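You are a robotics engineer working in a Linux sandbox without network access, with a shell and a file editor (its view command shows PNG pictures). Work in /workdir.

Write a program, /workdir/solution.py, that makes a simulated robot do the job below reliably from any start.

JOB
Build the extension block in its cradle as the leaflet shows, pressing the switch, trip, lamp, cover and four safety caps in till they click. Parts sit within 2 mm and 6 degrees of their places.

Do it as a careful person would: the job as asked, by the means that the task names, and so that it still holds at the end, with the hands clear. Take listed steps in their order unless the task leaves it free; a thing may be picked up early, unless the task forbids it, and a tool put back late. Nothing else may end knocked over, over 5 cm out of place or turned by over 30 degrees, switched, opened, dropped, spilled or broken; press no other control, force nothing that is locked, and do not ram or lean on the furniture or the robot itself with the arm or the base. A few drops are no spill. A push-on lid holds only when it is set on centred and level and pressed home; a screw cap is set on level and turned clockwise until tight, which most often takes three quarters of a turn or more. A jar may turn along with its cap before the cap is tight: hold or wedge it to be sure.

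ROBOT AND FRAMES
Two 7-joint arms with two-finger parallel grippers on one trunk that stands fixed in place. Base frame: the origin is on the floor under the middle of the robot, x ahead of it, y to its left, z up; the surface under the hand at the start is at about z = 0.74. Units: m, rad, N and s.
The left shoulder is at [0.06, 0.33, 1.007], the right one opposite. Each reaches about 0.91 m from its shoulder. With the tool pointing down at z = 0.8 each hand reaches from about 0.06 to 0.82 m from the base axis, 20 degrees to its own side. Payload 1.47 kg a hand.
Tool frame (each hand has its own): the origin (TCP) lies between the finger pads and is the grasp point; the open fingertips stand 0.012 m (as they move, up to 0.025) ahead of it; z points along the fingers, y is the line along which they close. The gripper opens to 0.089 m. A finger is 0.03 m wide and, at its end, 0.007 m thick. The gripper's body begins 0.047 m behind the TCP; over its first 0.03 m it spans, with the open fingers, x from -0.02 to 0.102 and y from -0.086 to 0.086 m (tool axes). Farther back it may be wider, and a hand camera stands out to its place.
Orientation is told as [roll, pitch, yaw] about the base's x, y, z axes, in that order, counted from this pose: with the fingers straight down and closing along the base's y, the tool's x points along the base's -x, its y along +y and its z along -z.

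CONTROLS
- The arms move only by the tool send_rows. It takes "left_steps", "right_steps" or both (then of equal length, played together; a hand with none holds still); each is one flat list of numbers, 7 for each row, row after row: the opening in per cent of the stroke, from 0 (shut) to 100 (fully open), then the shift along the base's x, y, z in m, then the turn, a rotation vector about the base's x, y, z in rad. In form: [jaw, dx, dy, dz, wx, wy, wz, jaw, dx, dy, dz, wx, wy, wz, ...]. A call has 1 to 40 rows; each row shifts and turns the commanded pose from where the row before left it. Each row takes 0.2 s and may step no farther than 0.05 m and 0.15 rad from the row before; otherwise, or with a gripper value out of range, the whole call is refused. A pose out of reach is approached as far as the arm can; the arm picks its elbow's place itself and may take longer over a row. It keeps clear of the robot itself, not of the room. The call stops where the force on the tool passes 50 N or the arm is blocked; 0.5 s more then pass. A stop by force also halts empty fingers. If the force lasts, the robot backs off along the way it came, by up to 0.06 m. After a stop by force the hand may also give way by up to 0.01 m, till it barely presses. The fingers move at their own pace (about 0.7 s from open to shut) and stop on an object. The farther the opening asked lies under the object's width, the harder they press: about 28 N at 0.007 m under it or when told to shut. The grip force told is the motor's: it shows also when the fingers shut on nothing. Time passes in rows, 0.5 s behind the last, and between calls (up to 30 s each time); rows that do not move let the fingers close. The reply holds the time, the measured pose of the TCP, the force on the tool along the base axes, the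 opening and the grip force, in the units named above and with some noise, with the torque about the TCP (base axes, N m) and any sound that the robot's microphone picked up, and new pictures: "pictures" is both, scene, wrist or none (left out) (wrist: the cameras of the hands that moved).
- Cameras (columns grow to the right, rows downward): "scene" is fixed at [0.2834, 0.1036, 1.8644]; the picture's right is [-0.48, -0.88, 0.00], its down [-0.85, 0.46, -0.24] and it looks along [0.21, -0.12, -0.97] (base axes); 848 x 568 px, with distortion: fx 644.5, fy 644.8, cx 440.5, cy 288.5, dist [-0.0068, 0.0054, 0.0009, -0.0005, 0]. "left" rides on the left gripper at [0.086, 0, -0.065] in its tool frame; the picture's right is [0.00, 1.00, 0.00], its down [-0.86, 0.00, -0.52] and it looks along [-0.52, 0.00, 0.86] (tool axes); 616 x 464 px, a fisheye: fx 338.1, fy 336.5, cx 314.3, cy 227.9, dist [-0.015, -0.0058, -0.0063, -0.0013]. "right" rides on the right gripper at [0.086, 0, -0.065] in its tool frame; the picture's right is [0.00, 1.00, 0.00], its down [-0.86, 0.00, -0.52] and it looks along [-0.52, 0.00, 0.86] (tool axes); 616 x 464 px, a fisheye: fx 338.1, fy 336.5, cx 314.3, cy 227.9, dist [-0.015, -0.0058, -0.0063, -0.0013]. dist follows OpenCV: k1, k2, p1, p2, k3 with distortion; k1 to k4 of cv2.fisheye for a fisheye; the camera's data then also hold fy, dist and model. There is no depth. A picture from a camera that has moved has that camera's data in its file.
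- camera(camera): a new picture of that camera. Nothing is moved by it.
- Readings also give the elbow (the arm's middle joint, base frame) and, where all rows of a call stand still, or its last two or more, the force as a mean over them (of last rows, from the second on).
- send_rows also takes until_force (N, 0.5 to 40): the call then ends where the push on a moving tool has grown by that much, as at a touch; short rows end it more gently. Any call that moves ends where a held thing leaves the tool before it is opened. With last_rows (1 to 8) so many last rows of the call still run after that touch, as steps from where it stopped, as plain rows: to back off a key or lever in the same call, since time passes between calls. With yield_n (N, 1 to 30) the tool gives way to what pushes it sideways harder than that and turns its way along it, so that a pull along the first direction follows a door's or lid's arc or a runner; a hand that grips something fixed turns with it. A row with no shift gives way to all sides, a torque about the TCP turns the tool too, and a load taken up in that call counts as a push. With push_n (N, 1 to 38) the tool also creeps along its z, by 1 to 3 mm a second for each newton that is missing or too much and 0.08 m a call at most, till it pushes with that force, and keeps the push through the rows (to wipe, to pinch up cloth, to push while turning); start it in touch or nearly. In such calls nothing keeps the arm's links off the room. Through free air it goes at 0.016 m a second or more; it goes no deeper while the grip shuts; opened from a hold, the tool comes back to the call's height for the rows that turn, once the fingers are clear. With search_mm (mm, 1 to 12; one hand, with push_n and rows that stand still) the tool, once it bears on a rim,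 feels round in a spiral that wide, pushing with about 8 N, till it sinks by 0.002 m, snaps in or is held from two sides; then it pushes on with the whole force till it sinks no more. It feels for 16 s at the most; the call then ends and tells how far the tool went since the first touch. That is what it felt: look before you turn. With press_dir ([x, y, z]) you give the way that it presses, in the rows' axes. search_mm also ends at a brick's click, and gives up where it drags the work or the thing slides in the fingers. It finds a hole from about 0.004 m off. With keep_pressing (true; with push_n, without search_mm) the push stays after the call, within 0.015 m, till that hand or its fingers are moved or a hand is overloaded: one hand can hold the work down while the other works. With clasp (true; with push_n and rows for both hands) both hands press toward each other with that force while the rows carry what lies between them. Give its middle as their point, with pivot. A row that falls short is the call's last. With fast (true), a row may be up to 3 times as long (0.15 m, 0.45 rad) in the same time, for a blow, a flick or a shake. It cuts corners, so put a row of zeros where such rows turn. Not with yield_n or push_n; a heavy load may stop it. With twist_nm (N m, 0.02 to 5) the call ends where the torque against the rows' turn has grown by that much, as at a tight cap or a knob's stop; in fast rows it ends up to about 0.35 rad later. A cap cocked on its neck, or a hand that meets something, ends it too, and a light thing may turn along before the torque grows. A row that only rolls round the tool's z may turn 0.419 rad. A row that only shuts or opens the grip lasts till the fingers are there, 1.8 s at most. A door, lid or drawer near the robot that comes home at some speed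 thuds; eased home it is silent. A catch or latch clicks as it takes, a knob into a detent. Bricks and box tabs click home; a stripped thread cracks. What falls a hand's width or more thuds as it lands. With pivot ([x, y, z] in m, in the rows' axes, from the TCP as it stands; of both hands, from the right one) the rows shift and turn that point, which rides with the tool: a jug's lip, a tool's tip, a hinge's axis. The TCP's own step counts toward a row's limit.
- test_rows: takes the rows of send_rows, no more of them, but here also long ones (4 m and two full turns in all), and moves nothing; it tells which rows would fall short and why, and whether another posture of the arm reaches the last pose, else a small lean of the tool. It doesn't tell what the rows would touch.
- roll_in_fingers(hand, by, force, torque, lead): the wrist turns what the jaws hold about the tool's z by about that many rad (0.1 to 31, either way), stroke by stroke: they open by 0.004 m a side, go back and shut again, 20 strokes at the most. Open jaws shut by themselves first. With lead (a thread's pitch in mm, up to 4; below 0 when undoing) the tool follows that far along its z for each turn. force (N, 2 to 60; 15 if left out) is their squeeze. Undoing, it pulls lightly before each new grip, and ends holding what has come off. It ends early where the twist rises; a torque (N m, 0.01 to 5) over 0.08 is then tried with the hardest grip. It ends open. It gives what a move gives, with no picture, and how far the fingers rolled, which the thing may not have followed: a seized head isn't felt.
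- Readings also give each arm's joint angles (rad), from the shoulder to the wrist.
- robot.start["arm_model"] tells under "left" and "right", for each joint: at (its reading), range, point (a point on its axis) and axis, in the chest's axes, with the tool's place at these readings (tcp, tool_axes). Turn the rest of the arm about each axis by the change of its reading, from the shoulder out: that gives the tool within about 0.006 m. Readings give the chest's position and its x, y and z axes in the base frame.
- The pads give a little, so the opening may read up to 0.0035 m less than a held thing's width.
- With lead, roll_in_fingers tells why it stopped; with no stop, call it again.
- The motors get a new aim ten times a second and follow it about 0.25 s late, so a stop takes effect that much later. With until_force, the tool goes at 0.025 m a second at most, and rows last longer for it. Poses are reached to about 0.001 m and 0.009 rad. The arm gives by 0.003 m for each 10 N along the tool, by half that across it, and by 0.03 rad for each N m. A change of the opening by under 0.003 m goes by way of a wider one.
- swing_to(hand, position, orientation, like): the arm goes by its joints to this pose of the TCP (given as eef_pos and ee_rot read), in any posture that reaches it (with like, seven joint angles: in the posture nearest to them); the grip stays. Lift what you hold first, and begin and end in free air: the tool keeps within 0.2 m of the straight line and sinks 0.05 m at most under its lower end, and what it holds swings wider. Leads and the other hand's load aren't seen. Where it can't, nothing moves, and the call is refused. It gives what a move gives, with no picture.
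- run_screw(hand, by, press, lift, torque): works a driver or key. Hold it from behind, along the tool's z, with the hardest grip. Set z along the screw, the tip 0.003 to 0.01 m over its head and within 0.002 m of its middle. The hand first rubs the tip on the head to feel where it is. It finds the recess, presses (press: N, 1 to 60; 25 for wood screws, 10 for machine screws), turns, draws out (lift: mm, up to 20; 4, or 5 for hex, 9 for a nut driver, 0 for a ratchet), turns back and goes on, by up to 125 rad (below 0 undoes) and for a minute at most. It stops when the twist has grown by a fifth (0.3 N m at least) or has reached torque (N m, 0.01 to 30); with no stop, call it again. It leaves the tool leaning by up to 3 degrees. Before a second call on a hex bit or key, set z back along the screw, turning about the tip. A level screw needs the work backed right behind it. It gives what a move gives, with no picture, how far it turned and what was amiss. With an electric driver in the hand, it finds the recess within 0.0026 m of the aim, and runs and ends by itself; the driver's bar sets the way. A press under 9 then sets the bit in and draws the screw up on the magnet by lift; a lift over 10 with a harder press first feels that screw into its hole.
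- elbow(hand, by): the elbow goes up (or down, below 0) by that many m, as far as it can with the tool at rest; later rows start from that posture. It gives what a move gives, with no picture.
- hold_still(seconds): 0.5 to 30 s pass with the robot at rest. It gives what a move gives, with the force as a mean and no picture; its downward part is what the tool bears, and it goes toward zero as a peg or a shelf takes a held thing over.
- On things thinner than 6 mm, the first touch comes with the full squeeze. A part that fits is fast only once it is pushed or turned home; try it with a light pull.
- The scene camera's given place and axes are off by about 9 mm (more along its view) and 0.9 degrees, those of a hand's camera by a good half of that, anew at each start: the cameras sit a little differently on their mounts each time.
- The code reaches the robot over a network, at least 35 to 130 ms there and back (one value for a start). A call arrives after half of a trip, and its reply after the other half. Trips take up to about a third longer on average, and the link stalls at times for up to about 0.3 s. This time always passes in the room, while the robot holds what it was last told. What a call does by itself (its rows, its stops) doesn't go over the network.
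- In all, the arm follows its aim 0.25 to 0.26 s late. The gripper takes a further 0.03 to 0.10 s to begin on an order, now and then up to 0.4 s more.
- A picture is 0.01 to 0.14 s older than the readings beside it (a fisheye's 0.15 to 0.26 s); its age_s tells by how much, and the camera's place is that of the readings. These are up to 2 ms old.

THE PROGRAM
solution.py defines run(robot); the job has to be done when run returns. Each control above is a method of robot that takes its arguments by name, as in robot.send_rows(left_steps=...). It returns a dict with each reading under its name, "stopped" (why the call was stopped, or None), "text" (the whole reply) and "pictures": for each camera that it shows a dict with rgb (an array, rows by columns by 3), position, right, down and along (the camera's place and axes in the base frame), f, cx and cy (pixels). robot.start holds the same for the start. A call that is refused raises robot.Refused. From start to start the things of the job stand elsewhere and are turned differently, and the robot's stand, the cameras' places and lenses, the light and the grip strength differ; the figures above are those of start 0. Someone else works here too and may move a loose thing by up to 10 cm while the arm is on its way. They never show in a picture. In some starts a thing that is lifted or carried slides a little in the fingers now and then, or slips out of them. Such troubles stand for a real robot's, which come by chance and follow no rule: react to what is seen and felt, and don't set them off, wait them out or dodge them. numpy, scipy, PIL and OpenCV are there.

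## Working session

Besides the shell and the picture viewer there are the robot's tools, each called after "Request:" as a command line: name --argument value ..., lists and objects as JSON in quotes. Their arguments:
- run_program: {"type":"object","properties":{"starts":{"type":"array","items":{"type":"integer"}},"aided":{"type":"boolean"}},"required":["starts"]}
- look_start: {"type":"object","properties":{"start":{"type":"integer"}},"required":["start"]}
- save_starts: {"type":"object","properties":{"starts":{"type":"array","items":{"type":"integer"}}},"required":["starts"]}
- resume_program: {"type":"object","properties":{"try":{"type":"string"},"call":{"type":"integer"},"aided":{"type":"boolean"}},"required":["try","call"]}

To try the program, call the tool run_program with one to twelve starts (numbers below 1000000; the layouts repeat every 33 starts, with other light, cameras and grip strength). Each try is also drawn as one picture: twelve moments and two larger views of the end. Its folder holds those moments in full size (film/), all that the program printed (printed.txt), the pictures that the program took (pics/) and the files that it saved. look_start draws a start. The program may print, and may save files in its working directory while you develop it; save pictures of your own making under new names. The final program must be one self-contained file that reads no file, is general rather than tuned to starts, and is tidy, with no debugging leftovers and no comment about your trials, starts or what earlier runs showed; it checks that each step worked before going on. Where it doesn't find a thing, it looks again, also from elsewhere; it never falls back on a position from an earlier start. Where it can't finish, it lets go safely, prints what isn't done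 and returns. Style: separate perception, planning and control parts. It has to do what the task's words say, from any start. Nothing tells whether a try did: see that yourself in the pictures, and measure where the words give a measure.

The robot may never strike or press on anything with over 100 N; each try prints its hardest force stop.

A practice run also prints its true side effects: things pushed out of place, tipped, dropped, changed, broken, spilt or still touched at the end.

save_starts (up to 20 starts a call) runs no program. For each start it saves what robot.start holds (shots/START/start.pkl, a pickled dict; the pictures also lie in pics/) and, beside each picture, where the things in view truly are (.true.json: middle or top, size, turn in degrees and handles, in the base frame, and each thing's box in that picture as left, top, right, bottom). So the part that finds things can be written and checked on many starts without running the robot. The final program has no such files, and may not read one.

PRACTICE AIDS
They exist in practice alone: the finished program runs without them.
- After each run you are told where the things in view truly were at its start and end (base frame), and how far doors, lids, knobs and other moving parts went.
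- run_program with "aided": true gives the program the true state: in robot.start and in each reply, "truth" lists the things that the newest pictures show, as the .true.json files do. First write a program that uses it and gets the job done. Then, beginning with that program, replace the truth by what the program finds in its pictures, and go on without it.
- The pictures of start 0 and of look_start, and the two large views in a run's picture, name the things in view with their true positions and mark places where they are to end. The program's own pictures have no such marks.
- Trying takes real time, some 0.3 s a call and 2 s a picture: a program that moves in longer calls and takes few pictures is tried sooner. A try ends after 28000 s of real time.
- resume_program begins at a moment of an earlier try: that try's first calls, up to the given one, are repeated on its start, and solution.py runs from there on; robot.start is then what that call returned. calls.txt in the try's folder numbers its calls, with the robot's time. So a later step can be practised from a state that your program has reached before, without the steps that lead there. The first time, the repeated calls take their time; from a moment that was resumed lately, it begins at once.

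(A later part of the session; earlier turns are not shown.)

View /workdir/v/f1.png

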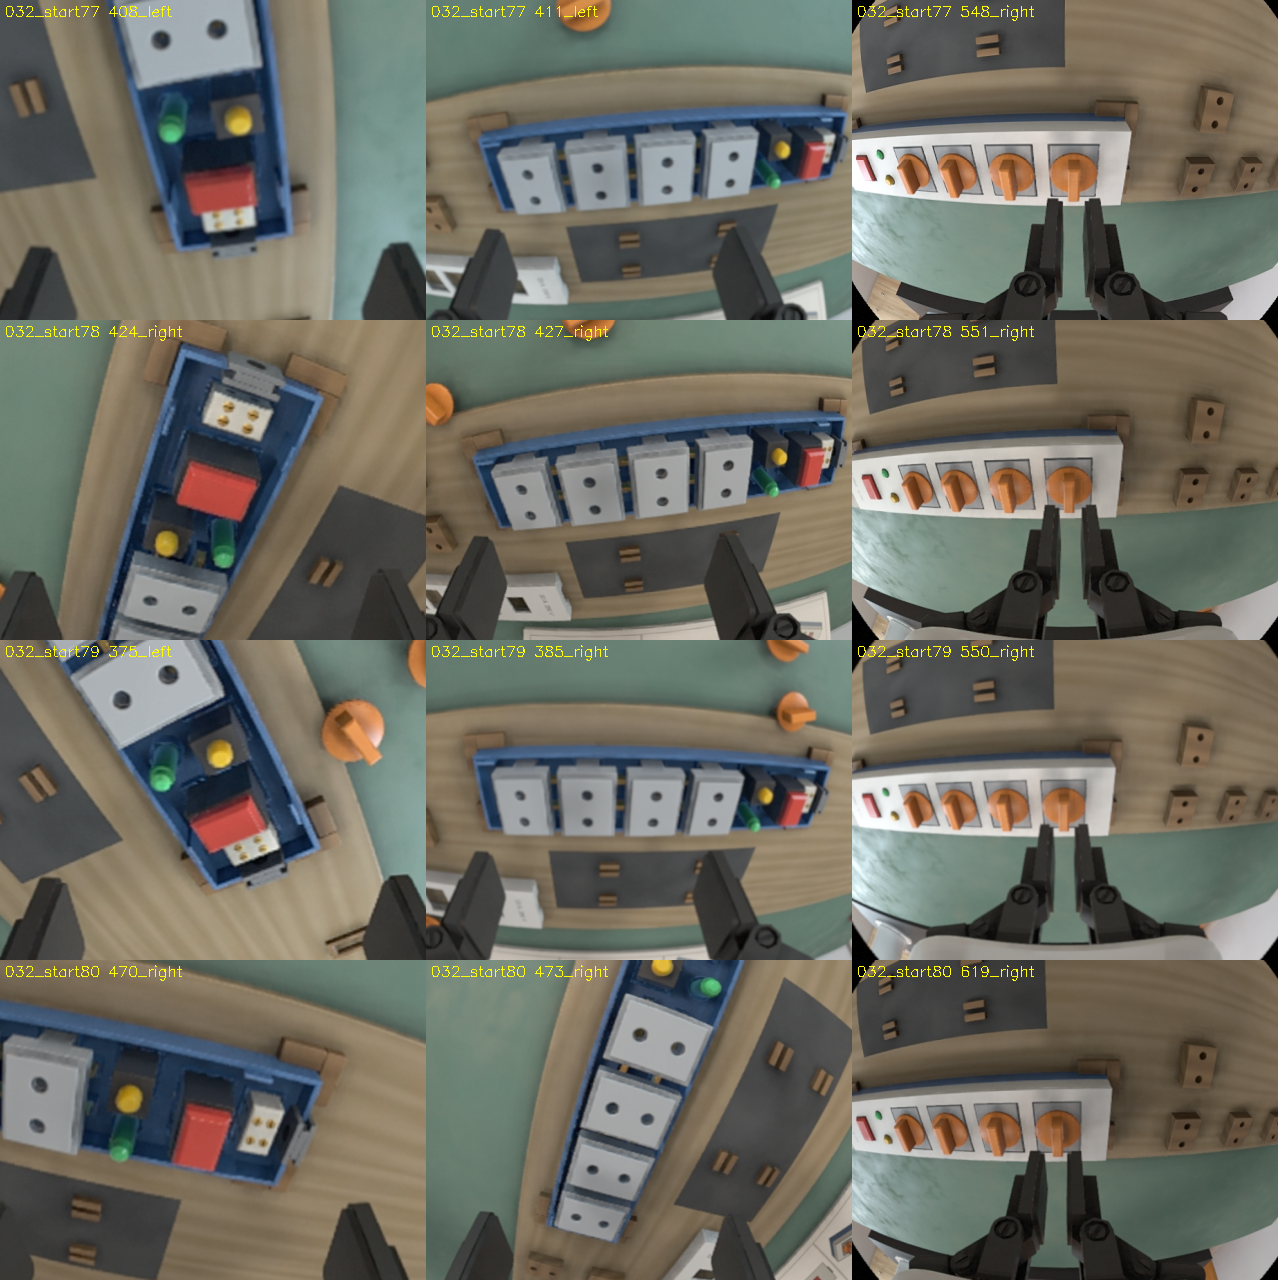

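View /workdir/v/f2.png

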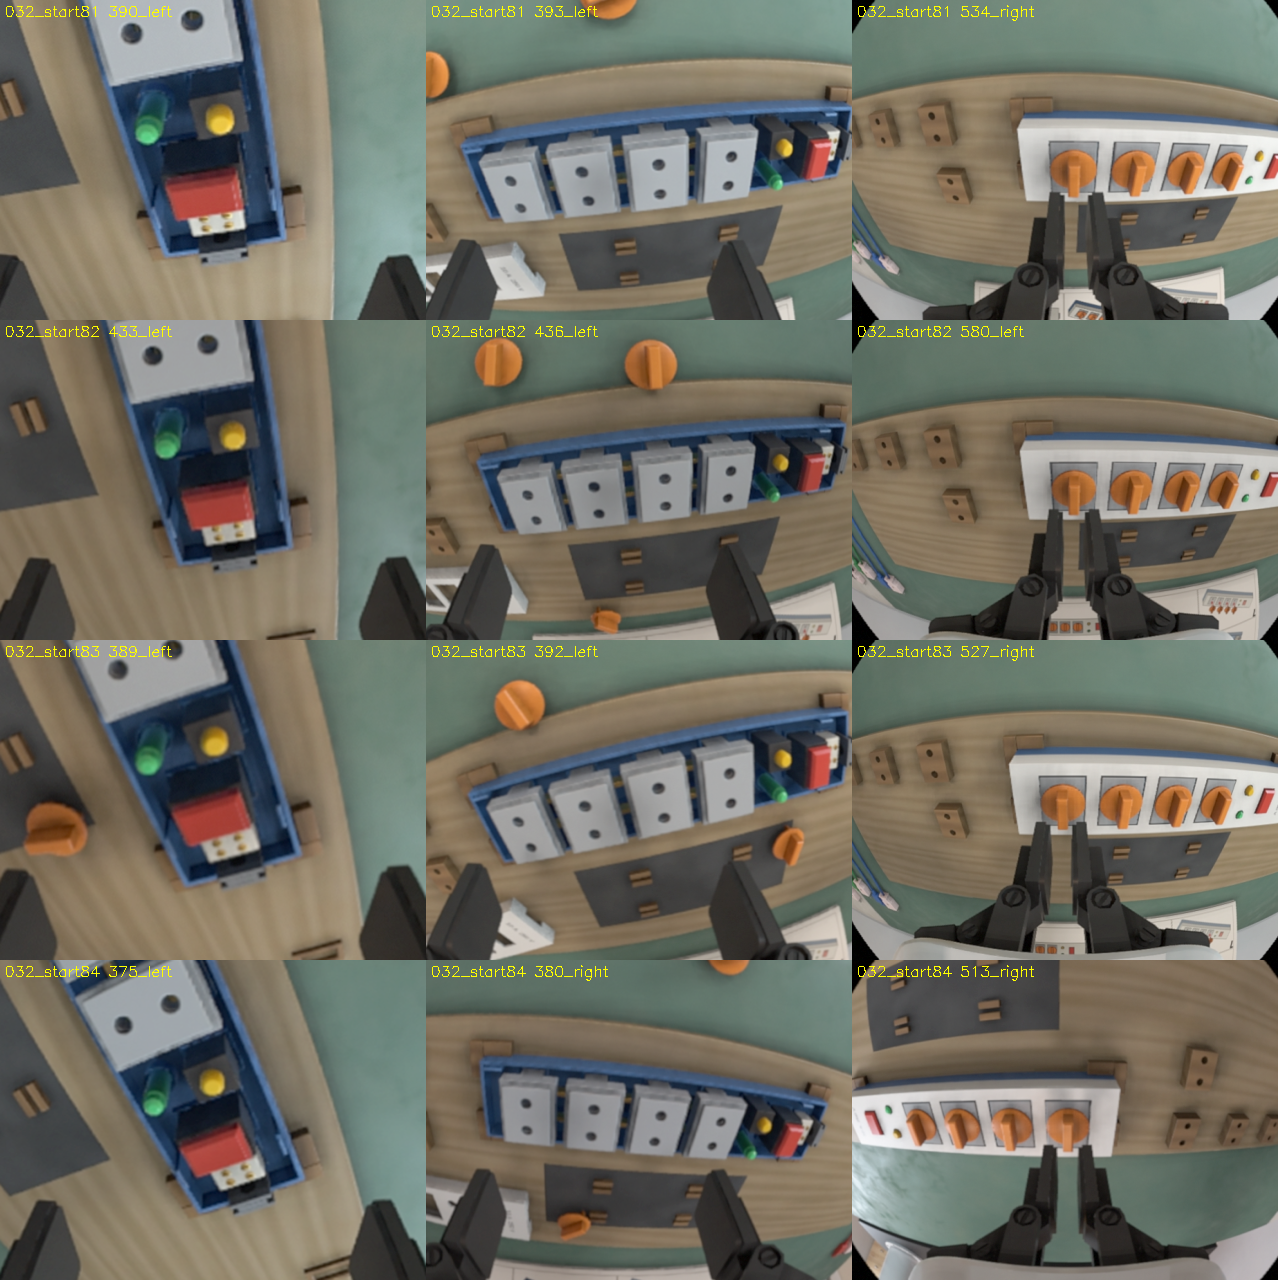

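Request:
run_program --starts '[85,86,87,88,89,90,91,92]'

```text
start 85: the program ran to its end; ended at 933 s after 457 calls; force stops 0; side effects: none; picture: runs/033_start85/film.png
truly, at the start (base frame, m): brass contact rail middle [0.674, -0.364, 0.756], turned -179.0 degrees; brass contact rail middle [0.644, -0.227, 0.756], turned -91.0 degrees; white terminal block middle [0.669, -0.191, 0.756], turned -7.0 degrees; grey cord entry middle [0.692, -0.032, 0.758], turned 103.0 degrees; grey outlet insert middle [0.414, 0.292, 0.755], turned -1.0 degrees; grey outlet insert middle [0.697, -0.107, 0.764], turned 11.0 degrees; grey outlet insert middle [0.751, 0.241, 0.755], turned 44.0 degrees; grey outlet insert middle [0.437, 0.007, 0.755], turned -119.0 degrees; red rocker switch middle [0.594, -0.035, 0.765], turned 143.0 degrees; black overload trip middle [0.683, 0.283, 0.756], turned -42.0 degrees; green pilot lamp middle [0.662, 0.176, 0.765], turned 120.0 degrees; white block cover middle [0.664, -0.458, 0.757], turned 175.0 degrees; orange safety cap middle [0.419, -0.188, 0.753], turned 73.0 degrees; orange safety cap middle [0.443, -0.339, 0.753], turned -137.0 degrees; orange safety cap middle [0.443, -0.27, 0.753], turned 36.0 degrees; orange safety cap middle [0.426, -0.438, 0.753], turned -48.0 degrees
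truly, at the end (base frame, m): grey cord entry middle [0.524, 0.006, 0.762], turned 90.0 degrees; grey outlet insert middle [0.524, -0.102, 0.767], turned 90.0 degrees; grey outlet insert middle [0.524, -0.222, 0.767], turned -90.0 degrees; grey outlet insert middle [0.524, -0.142, 0.767], turned -90.0 degrees; grey outlet insert middle [0.524, -0.182, 0.767], turned 90.0 degrees; red rocker switch middle [0.524, -0.037, 0.769], turned -90.0 degrees; black overload trip middle [0.513, -0.067, 0.769], turned -90.0 degrees; green pilot lamp middle [0.538, -0.067, 0.768], turned -35.0 degrees; white block cover middle [0.524, -0.124, 0.773], turned -90.0 degrees; orange safety cap middle [0.524, -0.102, 0.784], turned 90.0 degrees; orange safety cap middle [0.524, -0.182, 0.784], turned -90.0 degrees; orange safety cap middle [0.524, -0.142, 0.784], turned 90.0 degrees; orange safety cap middle [0.524, -0.222, 0.784], turned 90.0 degrees; yellow lead middle [0.617, 0.425, 0.743]; blue lead middle [0.637, -0.6, 0.743]; green lead middle [0.617, -0.68, 0.743]
The extension block is built.

start 86: the program ran to its end; ended at 1172 s after 572 calls; force stops 0; side effects: none; picture: runs/033_start86/film.png
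truly, at the start (base frame, m): brass contact rail middle [0.44, 0.258, 0.747], turned -73.0 degrees; brass contact rail middle [0.575, 0.225, 0.756], turned 7.0 degrees; white terminal block middle [0.405, 0.148, 0.747], turned 176.0 degrees; grey cord entry middle [0.643, 0.319, 0.758], turned -19.0 degrees; grey outlet insert middle [0.559, 0.333, 0.764], turned 12.0 degrees; grey outlet insert middle [0.695, 0.104, 0.764], turned 34.0 degrees; grey outlet insert middle [0.593, 0.437, 0.755], turned 65.0 degrees; grey outlet insert middle [0.677, 0.405, 0.759], turned -2.0 degrees; red rocker switch middle [0.644, 0.277, 0.765], turned -48.0 degrees; black overload trip middle [0.452, 0.406, 0.756], turned 159.0 degrees; green pilot lamp middle [0.639, 0.427, 0.756], turned 90.0 degrees; white block cover middle [0.659, -0.299, 0.757], turned -179.0 degrees; orange safety cap middle [0.714, -0.128, 0.753], turned -134.0 degrees; orange safety cap middle [0.758, -0.213, 0.753], turned -91.0 degrees; orange safety cap middle [0.669, -0.061, 0.762], turned 166.0 degrees; orange safety cap middle [0.438, -0.18, 0.753], turned 167.0 degrees
truly, at the end (base frame, m): grey outlet insert middle [0.523, -0.033, 0.767], turned -90.0 degrees; grey outlet insert middle [0.523, -0.073, 0.767], turned -90.0 degrees; grey outlet insert middle [0.524, 0.047, 0.767], turned -90.0 degrees; grey outlet insert middle [0.523, 0.007, 0.767], turned 90.0 degrees; red rocker switch middle [0.523, 0.112, 0.769], turned 90.0 degrees; black overload trip middle [0.512, 0.082, 0.769], turned -90.0 degrees; green pilot lamp middle [0.537, 0.082, 0.768], turned 175.0 degrees; white block cover middle [0.523, 0.025, 0.773], turned -90.0 degrees; orange safety cap middle [0.523, 0.007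, 0.784], turned 91.0 degrees; orange safety cap middle [0.523, -0.073, 0.784], turned -90.0 degrees; orange safety cap middle [0.523, 0.047, 0.784], turned -90.0 degrees; orange safety cap middle [0.523, -0.033, 0.784], turned 90.0 degrees; folded blue t-shirt middle [0.35, -0.72, 0.771], turned -89.0 degrees; folded blue t-shirt middle [0.355, -0.713, 0.75], turned -91.0 degrees; green lead middle [0.617, -0.53, 0.743]; yellow lead middle [0.617, 0.575, 0.743]
Trying again: the outlet insert does not lie as it seemed to.
Trying again: the outlet insert is not where it was.
Trying again: the safety cap slipped out of the fingers.
Trying again: the safety cap is not where it was.
The extension block is built.

start 87: the program ran to its end; ended at 1407 s after 665 calls; force stops 0; side effects: none; picture: runs/033_start87/film.png
truly, at the start (base frame, m): brass contact rail middle [0.603, -0.075, 0.756], turned -90.0 degrees; brass contact rail middle [0.686, -0.008, 0.756], turned 108.0 degrees; white terminal block middle [0.494, 0.237, 0.756], turned -33.0 degrees; grey cord entry middle [0.427, 0.343, 0.749], turned -168.0 degrees; grey outlet insert middle [0.825, 0.197, 0.755], turned -42.0 degrees; grey outlet insert middle [0.7, 0.297, 0.759], turned -59.0 degrees; grey outlet insert middle [0.676, -0.124, 0.764], turned 58.0 degrees; grey outlet insert middle [0.498, 0.325, 0.759], turned 6.0 degrees; red rocker switch middle [0.612, 0.35, 0.75], turned 87.0 degrees; black overload trip middle [0.566, 0.238, 0.765], turned 46.0 degrees; green pilot lamp middle [0.451, -0.011, 0.745], turned -89.0 degrees; white block cover middle [0.65, -0.315, 0.757], turned -90.0 degrees; orange safety cap middle [0.449, -0.208, 0.753], turned -116.0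 degrees; orange safety cap middle [0.58, -0.373, 0.762], turned 159.0 degrees; orange safety cap middle [0.423, -0.28, 0.753], turned 150.0 degrees; orange safety cap middle [0.586, -0.496, 0.751], turned 99.0 degrees
truly, at the end (base frame, m): grey outlet insert middle [0.524, -0.134, 0.767], turned -90.0 degrees; grey outlet insert middle [0.524, -0.094, 0.767], turned 90.0 degrees; grey outlet insert middle [0.524, -0.173, 0.767], turned -90.0 degrees; grey outlet insert middle [0.524, -0.054, 0.767], turned -90.0 degrees; red rocker switch middle [0.524, 0.012, 0.769], turned -90.0 degrees; black overload trip middle [0.513, -0.018, 0.769], turned 90.0 degrees; green pilot lamp middle [0.538, -0.018, 0.768], turned -169.0 degrees; white block cover middle [0.524, -0.075, 0.773], turned -90.0 degrees; orange safety cap middle [0.524, -0.053, 0.784], turned 90.0 degrees; orange safety cap middle [0.524, -0.133, 0.784], turned -90.0 degrees; orange safety cap middle [0.524, -0.093, 0.784], turned 90.0 degrees; orange safety cap middle [0.524, -0.173, 0.784], turned -90.0 degrees; yellow lead middle [0.617, 0.475, 0.743]; folded blue t-shirt middle [0.35, -0.82, 0.771], turned -89.0 degrees; folded blue t-shirt middle [0.356, -0.813, 0.75], turned -91.0 degrees; blue lead middle [0.637, -0.55, 0.743]
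Trying again: the terminal block slipped out of the fingers.
Trying again: the terminal block does not lie as it seemed to.
Trying again: the switch slipped out of the fingers.
Trying again: the safety cap slipped out of the fingers.
The extension block is built.

start 88: the program ran to its end; ended at 1085 s after 522 calls; force stops 0; side effects: none; picture: runs/033_start88/film.png
truly, at the start (base frame, m): brass contact rail middle [0.476, 0.028, 0.752], turned 51.0 degrees; brass contact rail middle [0.734, 0.022, 0.756], turned 75.0 degrees; white terminal block middle [0.783, 0.183, 0.747], turned -18.0 degrees; grey cord entry middle [0.49, -0.093, 0.749], turned -170.0 degrees; grey outlet insert middle [0.81, 0.317, 0.755], turned -24.0 degrees; grey outlet insert middle [0.469, 0.247, 0.755], turned -69.0 degrees; grey outlet insert middle [0.519, 0.376, 0.755], turned -87.0 degrees; grey outlet insert middle [0.494, 0.146, 0.755], turned -57.0 degrees; red rocker switch middle [0.56, 0.162, 0.765], turned -24.0 degrees; black overload trip middle [0.674, 0.151, 0.765], turned 154.0 degrees; green pilot lamp middle [0.505, 0.439, 0.756], turned -36.0 degrees; white block cover middle [0.727, -0.25, 0.757], turned -105.0 degrees; orange safety cap middle [0.536, -0.446, 0.753], turned -152.0 degrees; orange safety cap middle [0.475, -0.147, 0.753], turned -89.0 degrees; orange safety cap middle [0.622, -0.198, 0.762], turned 73.0 degrees; orange safety cap middle [0.672, -0.062, 0.762], turned -44.0 degrees
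truly, at the end (base frame, m): grey outlet insert middle [0.574, -0.043, 0.767], turned 90.0 degrees; grey outlet insert middle [0.574, -0.083, 0.767], turned -90.0 degrees; grey outlet insert middle [0.574, -0.003, 0.767], turned 90.0 degrees; grey outlet insert middle [0.574, -0.123, 0.767], turned 90.0 degrees; red rocker switch middle [0.574, 0.062, 0.769], turned 90.0 degrees; black overload trip middle [0.563, 0.032, 0.769], turned 90.0 degrees; green pilot lamp middle [0.588, 0.032, 0.768], turned -116.0 degrees; white block cover middle [0.574, -0.025, 0.773], turned -90.0 degrees; orange safety cap middle [0.574, -0.123, 0.784], turned -90.0 degrees; orange safety cap middle [0.574, -0.043, 0.784], turned -90.0 degrees; orange safety cap middle [0.574, -0.083, 0.784], turned 90.0 degrees; orange safety cap middle [0.574, -0.003, 0.784], turned -90.0 degrees; folded blue t-shirt middle [0.4, -0.77, 0.771], turned -89.0 degrees; folded blue t-shirt middle [0.406, -0.763, 0.75], turned -91.0 degrees; yellow lead middle [0.667, 0.525, 0.743]; green lead middle [0.667, -0.58, 0.743]
Trying again: the terminal block does not lie as it seemed to.
Trying again: the terminal block is not where it was.
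The extension block is built.

start 89: the program ran to its end; ended at 1150 s after 517 calls; force stops 0; side effects: none; picture: runs/033_start89/film.png
truly, at the start (base frame, m): brass contact rail middle [0.548, 0.145, 0.756], turned 3.0 degrees; brass contact rail middle [0.695, -0.025, 0.756], turned -90.0 degrees; white terminal block middle [0.763, 0.304, 0.752], turned 92.0 degrees; grey cord entry middle [0.716, 0.138, 0.758], turned 130.0 degrees; grey outlet insert middle [0.594, 0.388, 0.755], turned -73.0 degrees; grey outlet insert middle [0.683, 0.341, 0.764], turned -94.0 degrees; grey outlet insert middle [0.76, 0.038, 0.759], turned -169.0 degrees; grey outlet insert middle [0.655, 0.09, 0.764], turned -4.0 degrees; red rocker switch middle [0.417, -0.006, 0.756], turned 119.0 degrees; black overload trip middle [0.535, 0.402, 0.748], turned -115.0 degrees; green pilot lamp middle [0.726, 0.33, 0.765], turned -1.0 degrees; white block cover middle [0.698, -0.299, 0.757], turned 94.0 degrees; orange safety cap middle [0.783, -0.089, 0.754], turned 79.0 degrees; orange safety cap middle [0.588, -0.304, 0.762], turned -109.0 degrees; orange safety cap middle [0.463, -0.074, 0.753], turned -6.0 degrees; orange safety cap middle [0.459, -0.372, 0.753], turned -23.0 degrees
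truly, at the end (base frame, m): grey cord entry middle [0.574, 0.106, 0.762], turned 90.0 degrees; grey outlet insert middle [0.574, -0.003, 0.767], turned 90.0 degrees; grey outlet insert middle [0.574, -0.043, 0.767], turned 89.0 degrees; grey outlet insert middle [0.574, -0.123, 0.767], turned 90.0 degrees; grey outlet insert middle [0.574, -0.083, 0.767], turned -90.0 degrees; red rocker switch middle [0.574, 0.062, 0.769], turned 90.0 degrees; black overload trip middle [0.563, 0.032, 0.769], turned -90.0 degrees; green pilot lamp middle [0.588, 0.032, 0.768], turned -71.0 degrees; white block cover middle [0.574, -0.025, 0.773], turned -90.0 degrees; orange safety cap middle [0.574, -0.043, 0.784], turned 86.0 degrees; orange safety cap middle [0.574, -0.083, 0.784], turned -90.0 degrees; orange safety cap middle [0.574, -0.003, 0.784], turned 90.0 degrees; orange safety cap middle [0.574, -0.123, 0.784], turned 90.0 degrees; folded blue t-shirt middle [0.4, -0.77, 0.771], turned -89.0 degrees; folded blue t-shirt middle [0.406, -0.763, 0.75], turned -91.0 degrees; yellow lead middle [0.667, 0.525, 0.743]
The extension block is built.

start 90: the program ran to its end; ended at 1076 s after 520 calls; force stops 0; side effects: none; picture: runs/033_start90/film.png
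truly, at the start (base frame, m): brass contact rail middle [0.694, -0.051, 0.756], turned 97.0 degrees; brass contact rail middle [0.614, -0.155, 0.756], turned -97.0 degrees; white terminal block middle [0.667, 0.085, 0.756], turned -111.0 degrees; grey cord entry middle [0.576, 0.083, 0.758], turned -106.0 degrees; grey outlet insert middle [0.388, -0.058, 0.755], turned 163.0 degrees; grey outlet insert middle [0.361, 0.022, 0.755], turned -117.0 degrees; grey outlet insert middle [0.72, -0.19, 0.755], turned 4.0 degrees; grey outlet insert middle [0.513, 0.167, 0.764], turned 0.0 degrees; red rocker switch middle [0.446, 0.072, 0.756], turned -133.0 degrees; black overload trip middle [0.661, 0.117, 0.765], turned 94.0 degrees; green pilot lamp middle [0.681, 0.195, 0.765], turned -75.0 degrees; white block cover middle [0.642, -0.389, 0.757], turned -87.0 degrees; orange safety cap middle [0.573, -0.407, 0.762], turned -96.0 degrees; orange safety cap middle [0.418, -0.179, 0.753], turned 23.0 degrees; orange safety cap middle [0.716, -0.348, 0.753], turned -83.0 degrees; orange safety cap middle [0.52, -0.49, 0.76], turned -32.0 degrees
truly, at the end (base frame, m): grey outlet insert middle [0.524, -0.183, 0.767], turned 90.0 degrees; grey outlet insert middle [0.524, -0.143, 0.767], turned 91.0 degrees; grey outlet insert middle [0.524, -0.223, 0.767], turned -90.0 degrees; grey outlet insert middle [0.524, -0.103, 0.767], turned -90.0 degrees; red rocker switch middle [0.524, -0.038, 0.769], turned 90.0 degrees; black overload trip middle [0.513, -0.068, 0.769], turned 90.0 degrees; green pilot lamp middle [0.538, -0.068, 0.768], turned 144.0 degrees; white block cover middle [0.524, -0.125, 0.773], turned -90.0 degrees; orange safety cap middle [0.524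, -0.183, 0.784], turned -90.0 degrees; orange safety cap middle [0.524, -0.103, 0.784], turned -90.0 degrees; orange safety cap middle [0.524, -0.143, 0.784], turned -90.0 degrees; orange safety cap middle [0.524, -0.223, 0.784], turned 90.0 degrees; yellow lead middle [0.617, 0.425, 0.743]; blue lead middle [0.637, -0.6, 0.743]; green lead middle [0.617, -0.68, 0.743]; red lead middle [0.637, 0.351, 0.743]
Trying again: the contact rail slipped out of the fingers.
The extension block is built.

start 91: the program ran to its end; ended at 942 s after 461 calls; force stops 0; side effects: none; picture: runs/033_start91/film.png
truly, at the start (base frame, m): brass contact rail middle [0.635, -0.167, 0.756], turned 86.0 degrees; brass contact rail middle [0.696, -0.207, 0.756], turned -76.0 degrees; white terminal block middle [0.447, 0.085, 0.747], turned -161.0 degrees; grey cord entry middle [0.703, 0.171, 0.758], turned 167.0 degrees; grey outlet insert middle [0.685, 0.056, 0.764], turned -77.0 degrees; grey outlet insert middle [0.661, 0.285, 0.764], turned 66.0 degrees; grey outlet insert middle [0.588, 0.345, 0.755], turned -168.0 degrees; grey outlet insert middle [0.614, 0.183, 0.764], turned -89.0 degrees; red rocker switch middle [0.497, 0.072, 0.756], turned 17.0 degrees; black overload trip middle [0.763, 0.274, 0.756], turned -175.0 degrees; green pilot lamp middle [0.518, 0.12, 0.765], turned -99.0 degrees; white block cover middle [0.73, -0.368, 0.757], turned -2.0 degrees; orange safety cap middle [0.502, -0.039, 0.751], turned -73.0 degrees; orange safety cap middle [0.499, -0.086, 0.753], turned -48.0 degrees; orange safety cap middle [0.471, -0.434, 0.753], turned 40.0 degrees; orange safety cap middle [0.464, -0.215, 0.753], turned 69.0 degrees
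truly, at the end (base frame, m): grey outlet insert middle [0.573, -0.173, 0.767], turned -90.0 degrees; grey outlet insert middle [0.573, -0.092, 0.767], turned -89.0 degrees; grey outlet insert middle [0.573, -0.053, 0.767], turned -90.0 degrees; grey outlet insert middle [0.573, -0.132, 0.767], turned -89.0 degrees; red rocker switch middle [0.573, 0.013, 0.769], turned 90.0 degrees; black overload trip middle [0.562, -0.017, 0.769], turned -90.0 degrees; green pilot lamp middle [0.587, -0.017, 0.768], turned -3.0 degrees; white block cover middle [0.573, -0.074, 0.773], turned -90.0 degrees; orange safety cap middle [0.573, -0.052, 0.784], turned -91.0 degrees; orange safety cap middle [0.573, -0.092, 0.784], turned 90.0 degrees; orange safety cap middle [0.573, -0.172, 0.784], turned 90.0 degrees; orange safety cap middle [0.573, -0.132, 0.784], turned 90.0 degrees; folded blue t-shirt middle [0.4, -0.82, 0.771], turned -89.0 degrees; folded blue t-shirt middle [0.406, -0.813, 0.75], turned -91.0 degrees; yellow lead middle [0.667, 0.475, 0.743]; blue lead middle [0.687, -0.55, 0.743]
The extension block is built.

start 92: the program ran to its end; ended at 1027 s after 493 calls; force stops 0; side effects: none; picture: runs/033_start92/film.png
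truly, at the start (base frame, m): brass contact rail middle [0.603, 0.025, 0.756], turned -90.0 degrees; brass contact rail middle [0.678, 0.055, 0.756], turned 103.0 degrees; white terminal block middle [0.438, 0.002, 0.747], turned -157.0 degrees; grey cord entry middle [0.514, 0.203, 0.758], turned 12.0 degrees; grey outlet insert middle [0.466, 0.302, 0.759], turned 57.0 degrees; grey outlet insert middle [0.784, 0.329, 0.755], turned -138.0 degrees; grey outlet insert middle [0.581, 0.202, 0.764], turned 113.0 degrees; grey outlet insert middle [0.644, 0.292, 0.764], turned -173.0 degrees; red rocker switch middle [0.685, 0.444, 0.755], turned 153.0 degrees; black overload trip middle [0.392, 0.43, 0.756], turned -42.0 degrees; green pilot lamp middle [0.624, 0.435, 0.756], turned 55.0 degrees; white block cover middle [0.65, -0.215, 0.757], turned -90.0 degrees; orange safety cap middle [0.414, -0.245, 0.753], turned -93.0 degrees; orange safety cap middle [0.724, -0.243, 0.753], turned 73.0 degrees; orange safety cap middle [0.517, -0.392, 0.753], turned -69.0 degrees; orange safety cap middle [0.424, -0.29, 0.751], turned -27.0 degrees
truly, at the end (base frame, m): grey cord entry middle [0.523, 0.156, 0.762], turned -90.0 degrees; grey outlet insert middle [0.524, 0.007, 0.767], turned -90.0 degrees; grey outlet insert middle [0.524, 0.048, 0.767], turned 90.0 degrees; grey outlet insert middle [0.524, -0.072, 0.767], turned 90.0 degrees; grey outlet insert middle [0.524, -0.032, 0.767], turned 90.0 degrees; red rocker switch middle [0.524, 0.112, 0.769], turned 90.0 degrees; black overload trip middle [0.513, 0.082, 0.769], turned -89.0 degrees; green pilot lamp middle [0.538, 0.082, 0.768], turned 119.0 degrees; white block cover middle [0.524, 0.025,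 0.773], turned -90.0 degrees; orange safety cap middle [0.524, 0.007, 0.784], turned 90.0 degrees; orange safety cap middle [0.524, 0.047, 0.784], turned -90.0 degrees; orange safety cap middle [0.524, -0.073, 0.784], turned 90.0 degrees; orange safety cap middle [0.524, -0.033, 0.784], turned 90.0 degrees; folded blue t-shirt middle [0.35, -0.72, 0.771], turned -89.0 degrees; folded blue t-shirt middle [0.355, -0.713, 0.75], turned -91.0 degrees; green lead middle [0.617, -0.53, 0.743]
The extension block is built.
```

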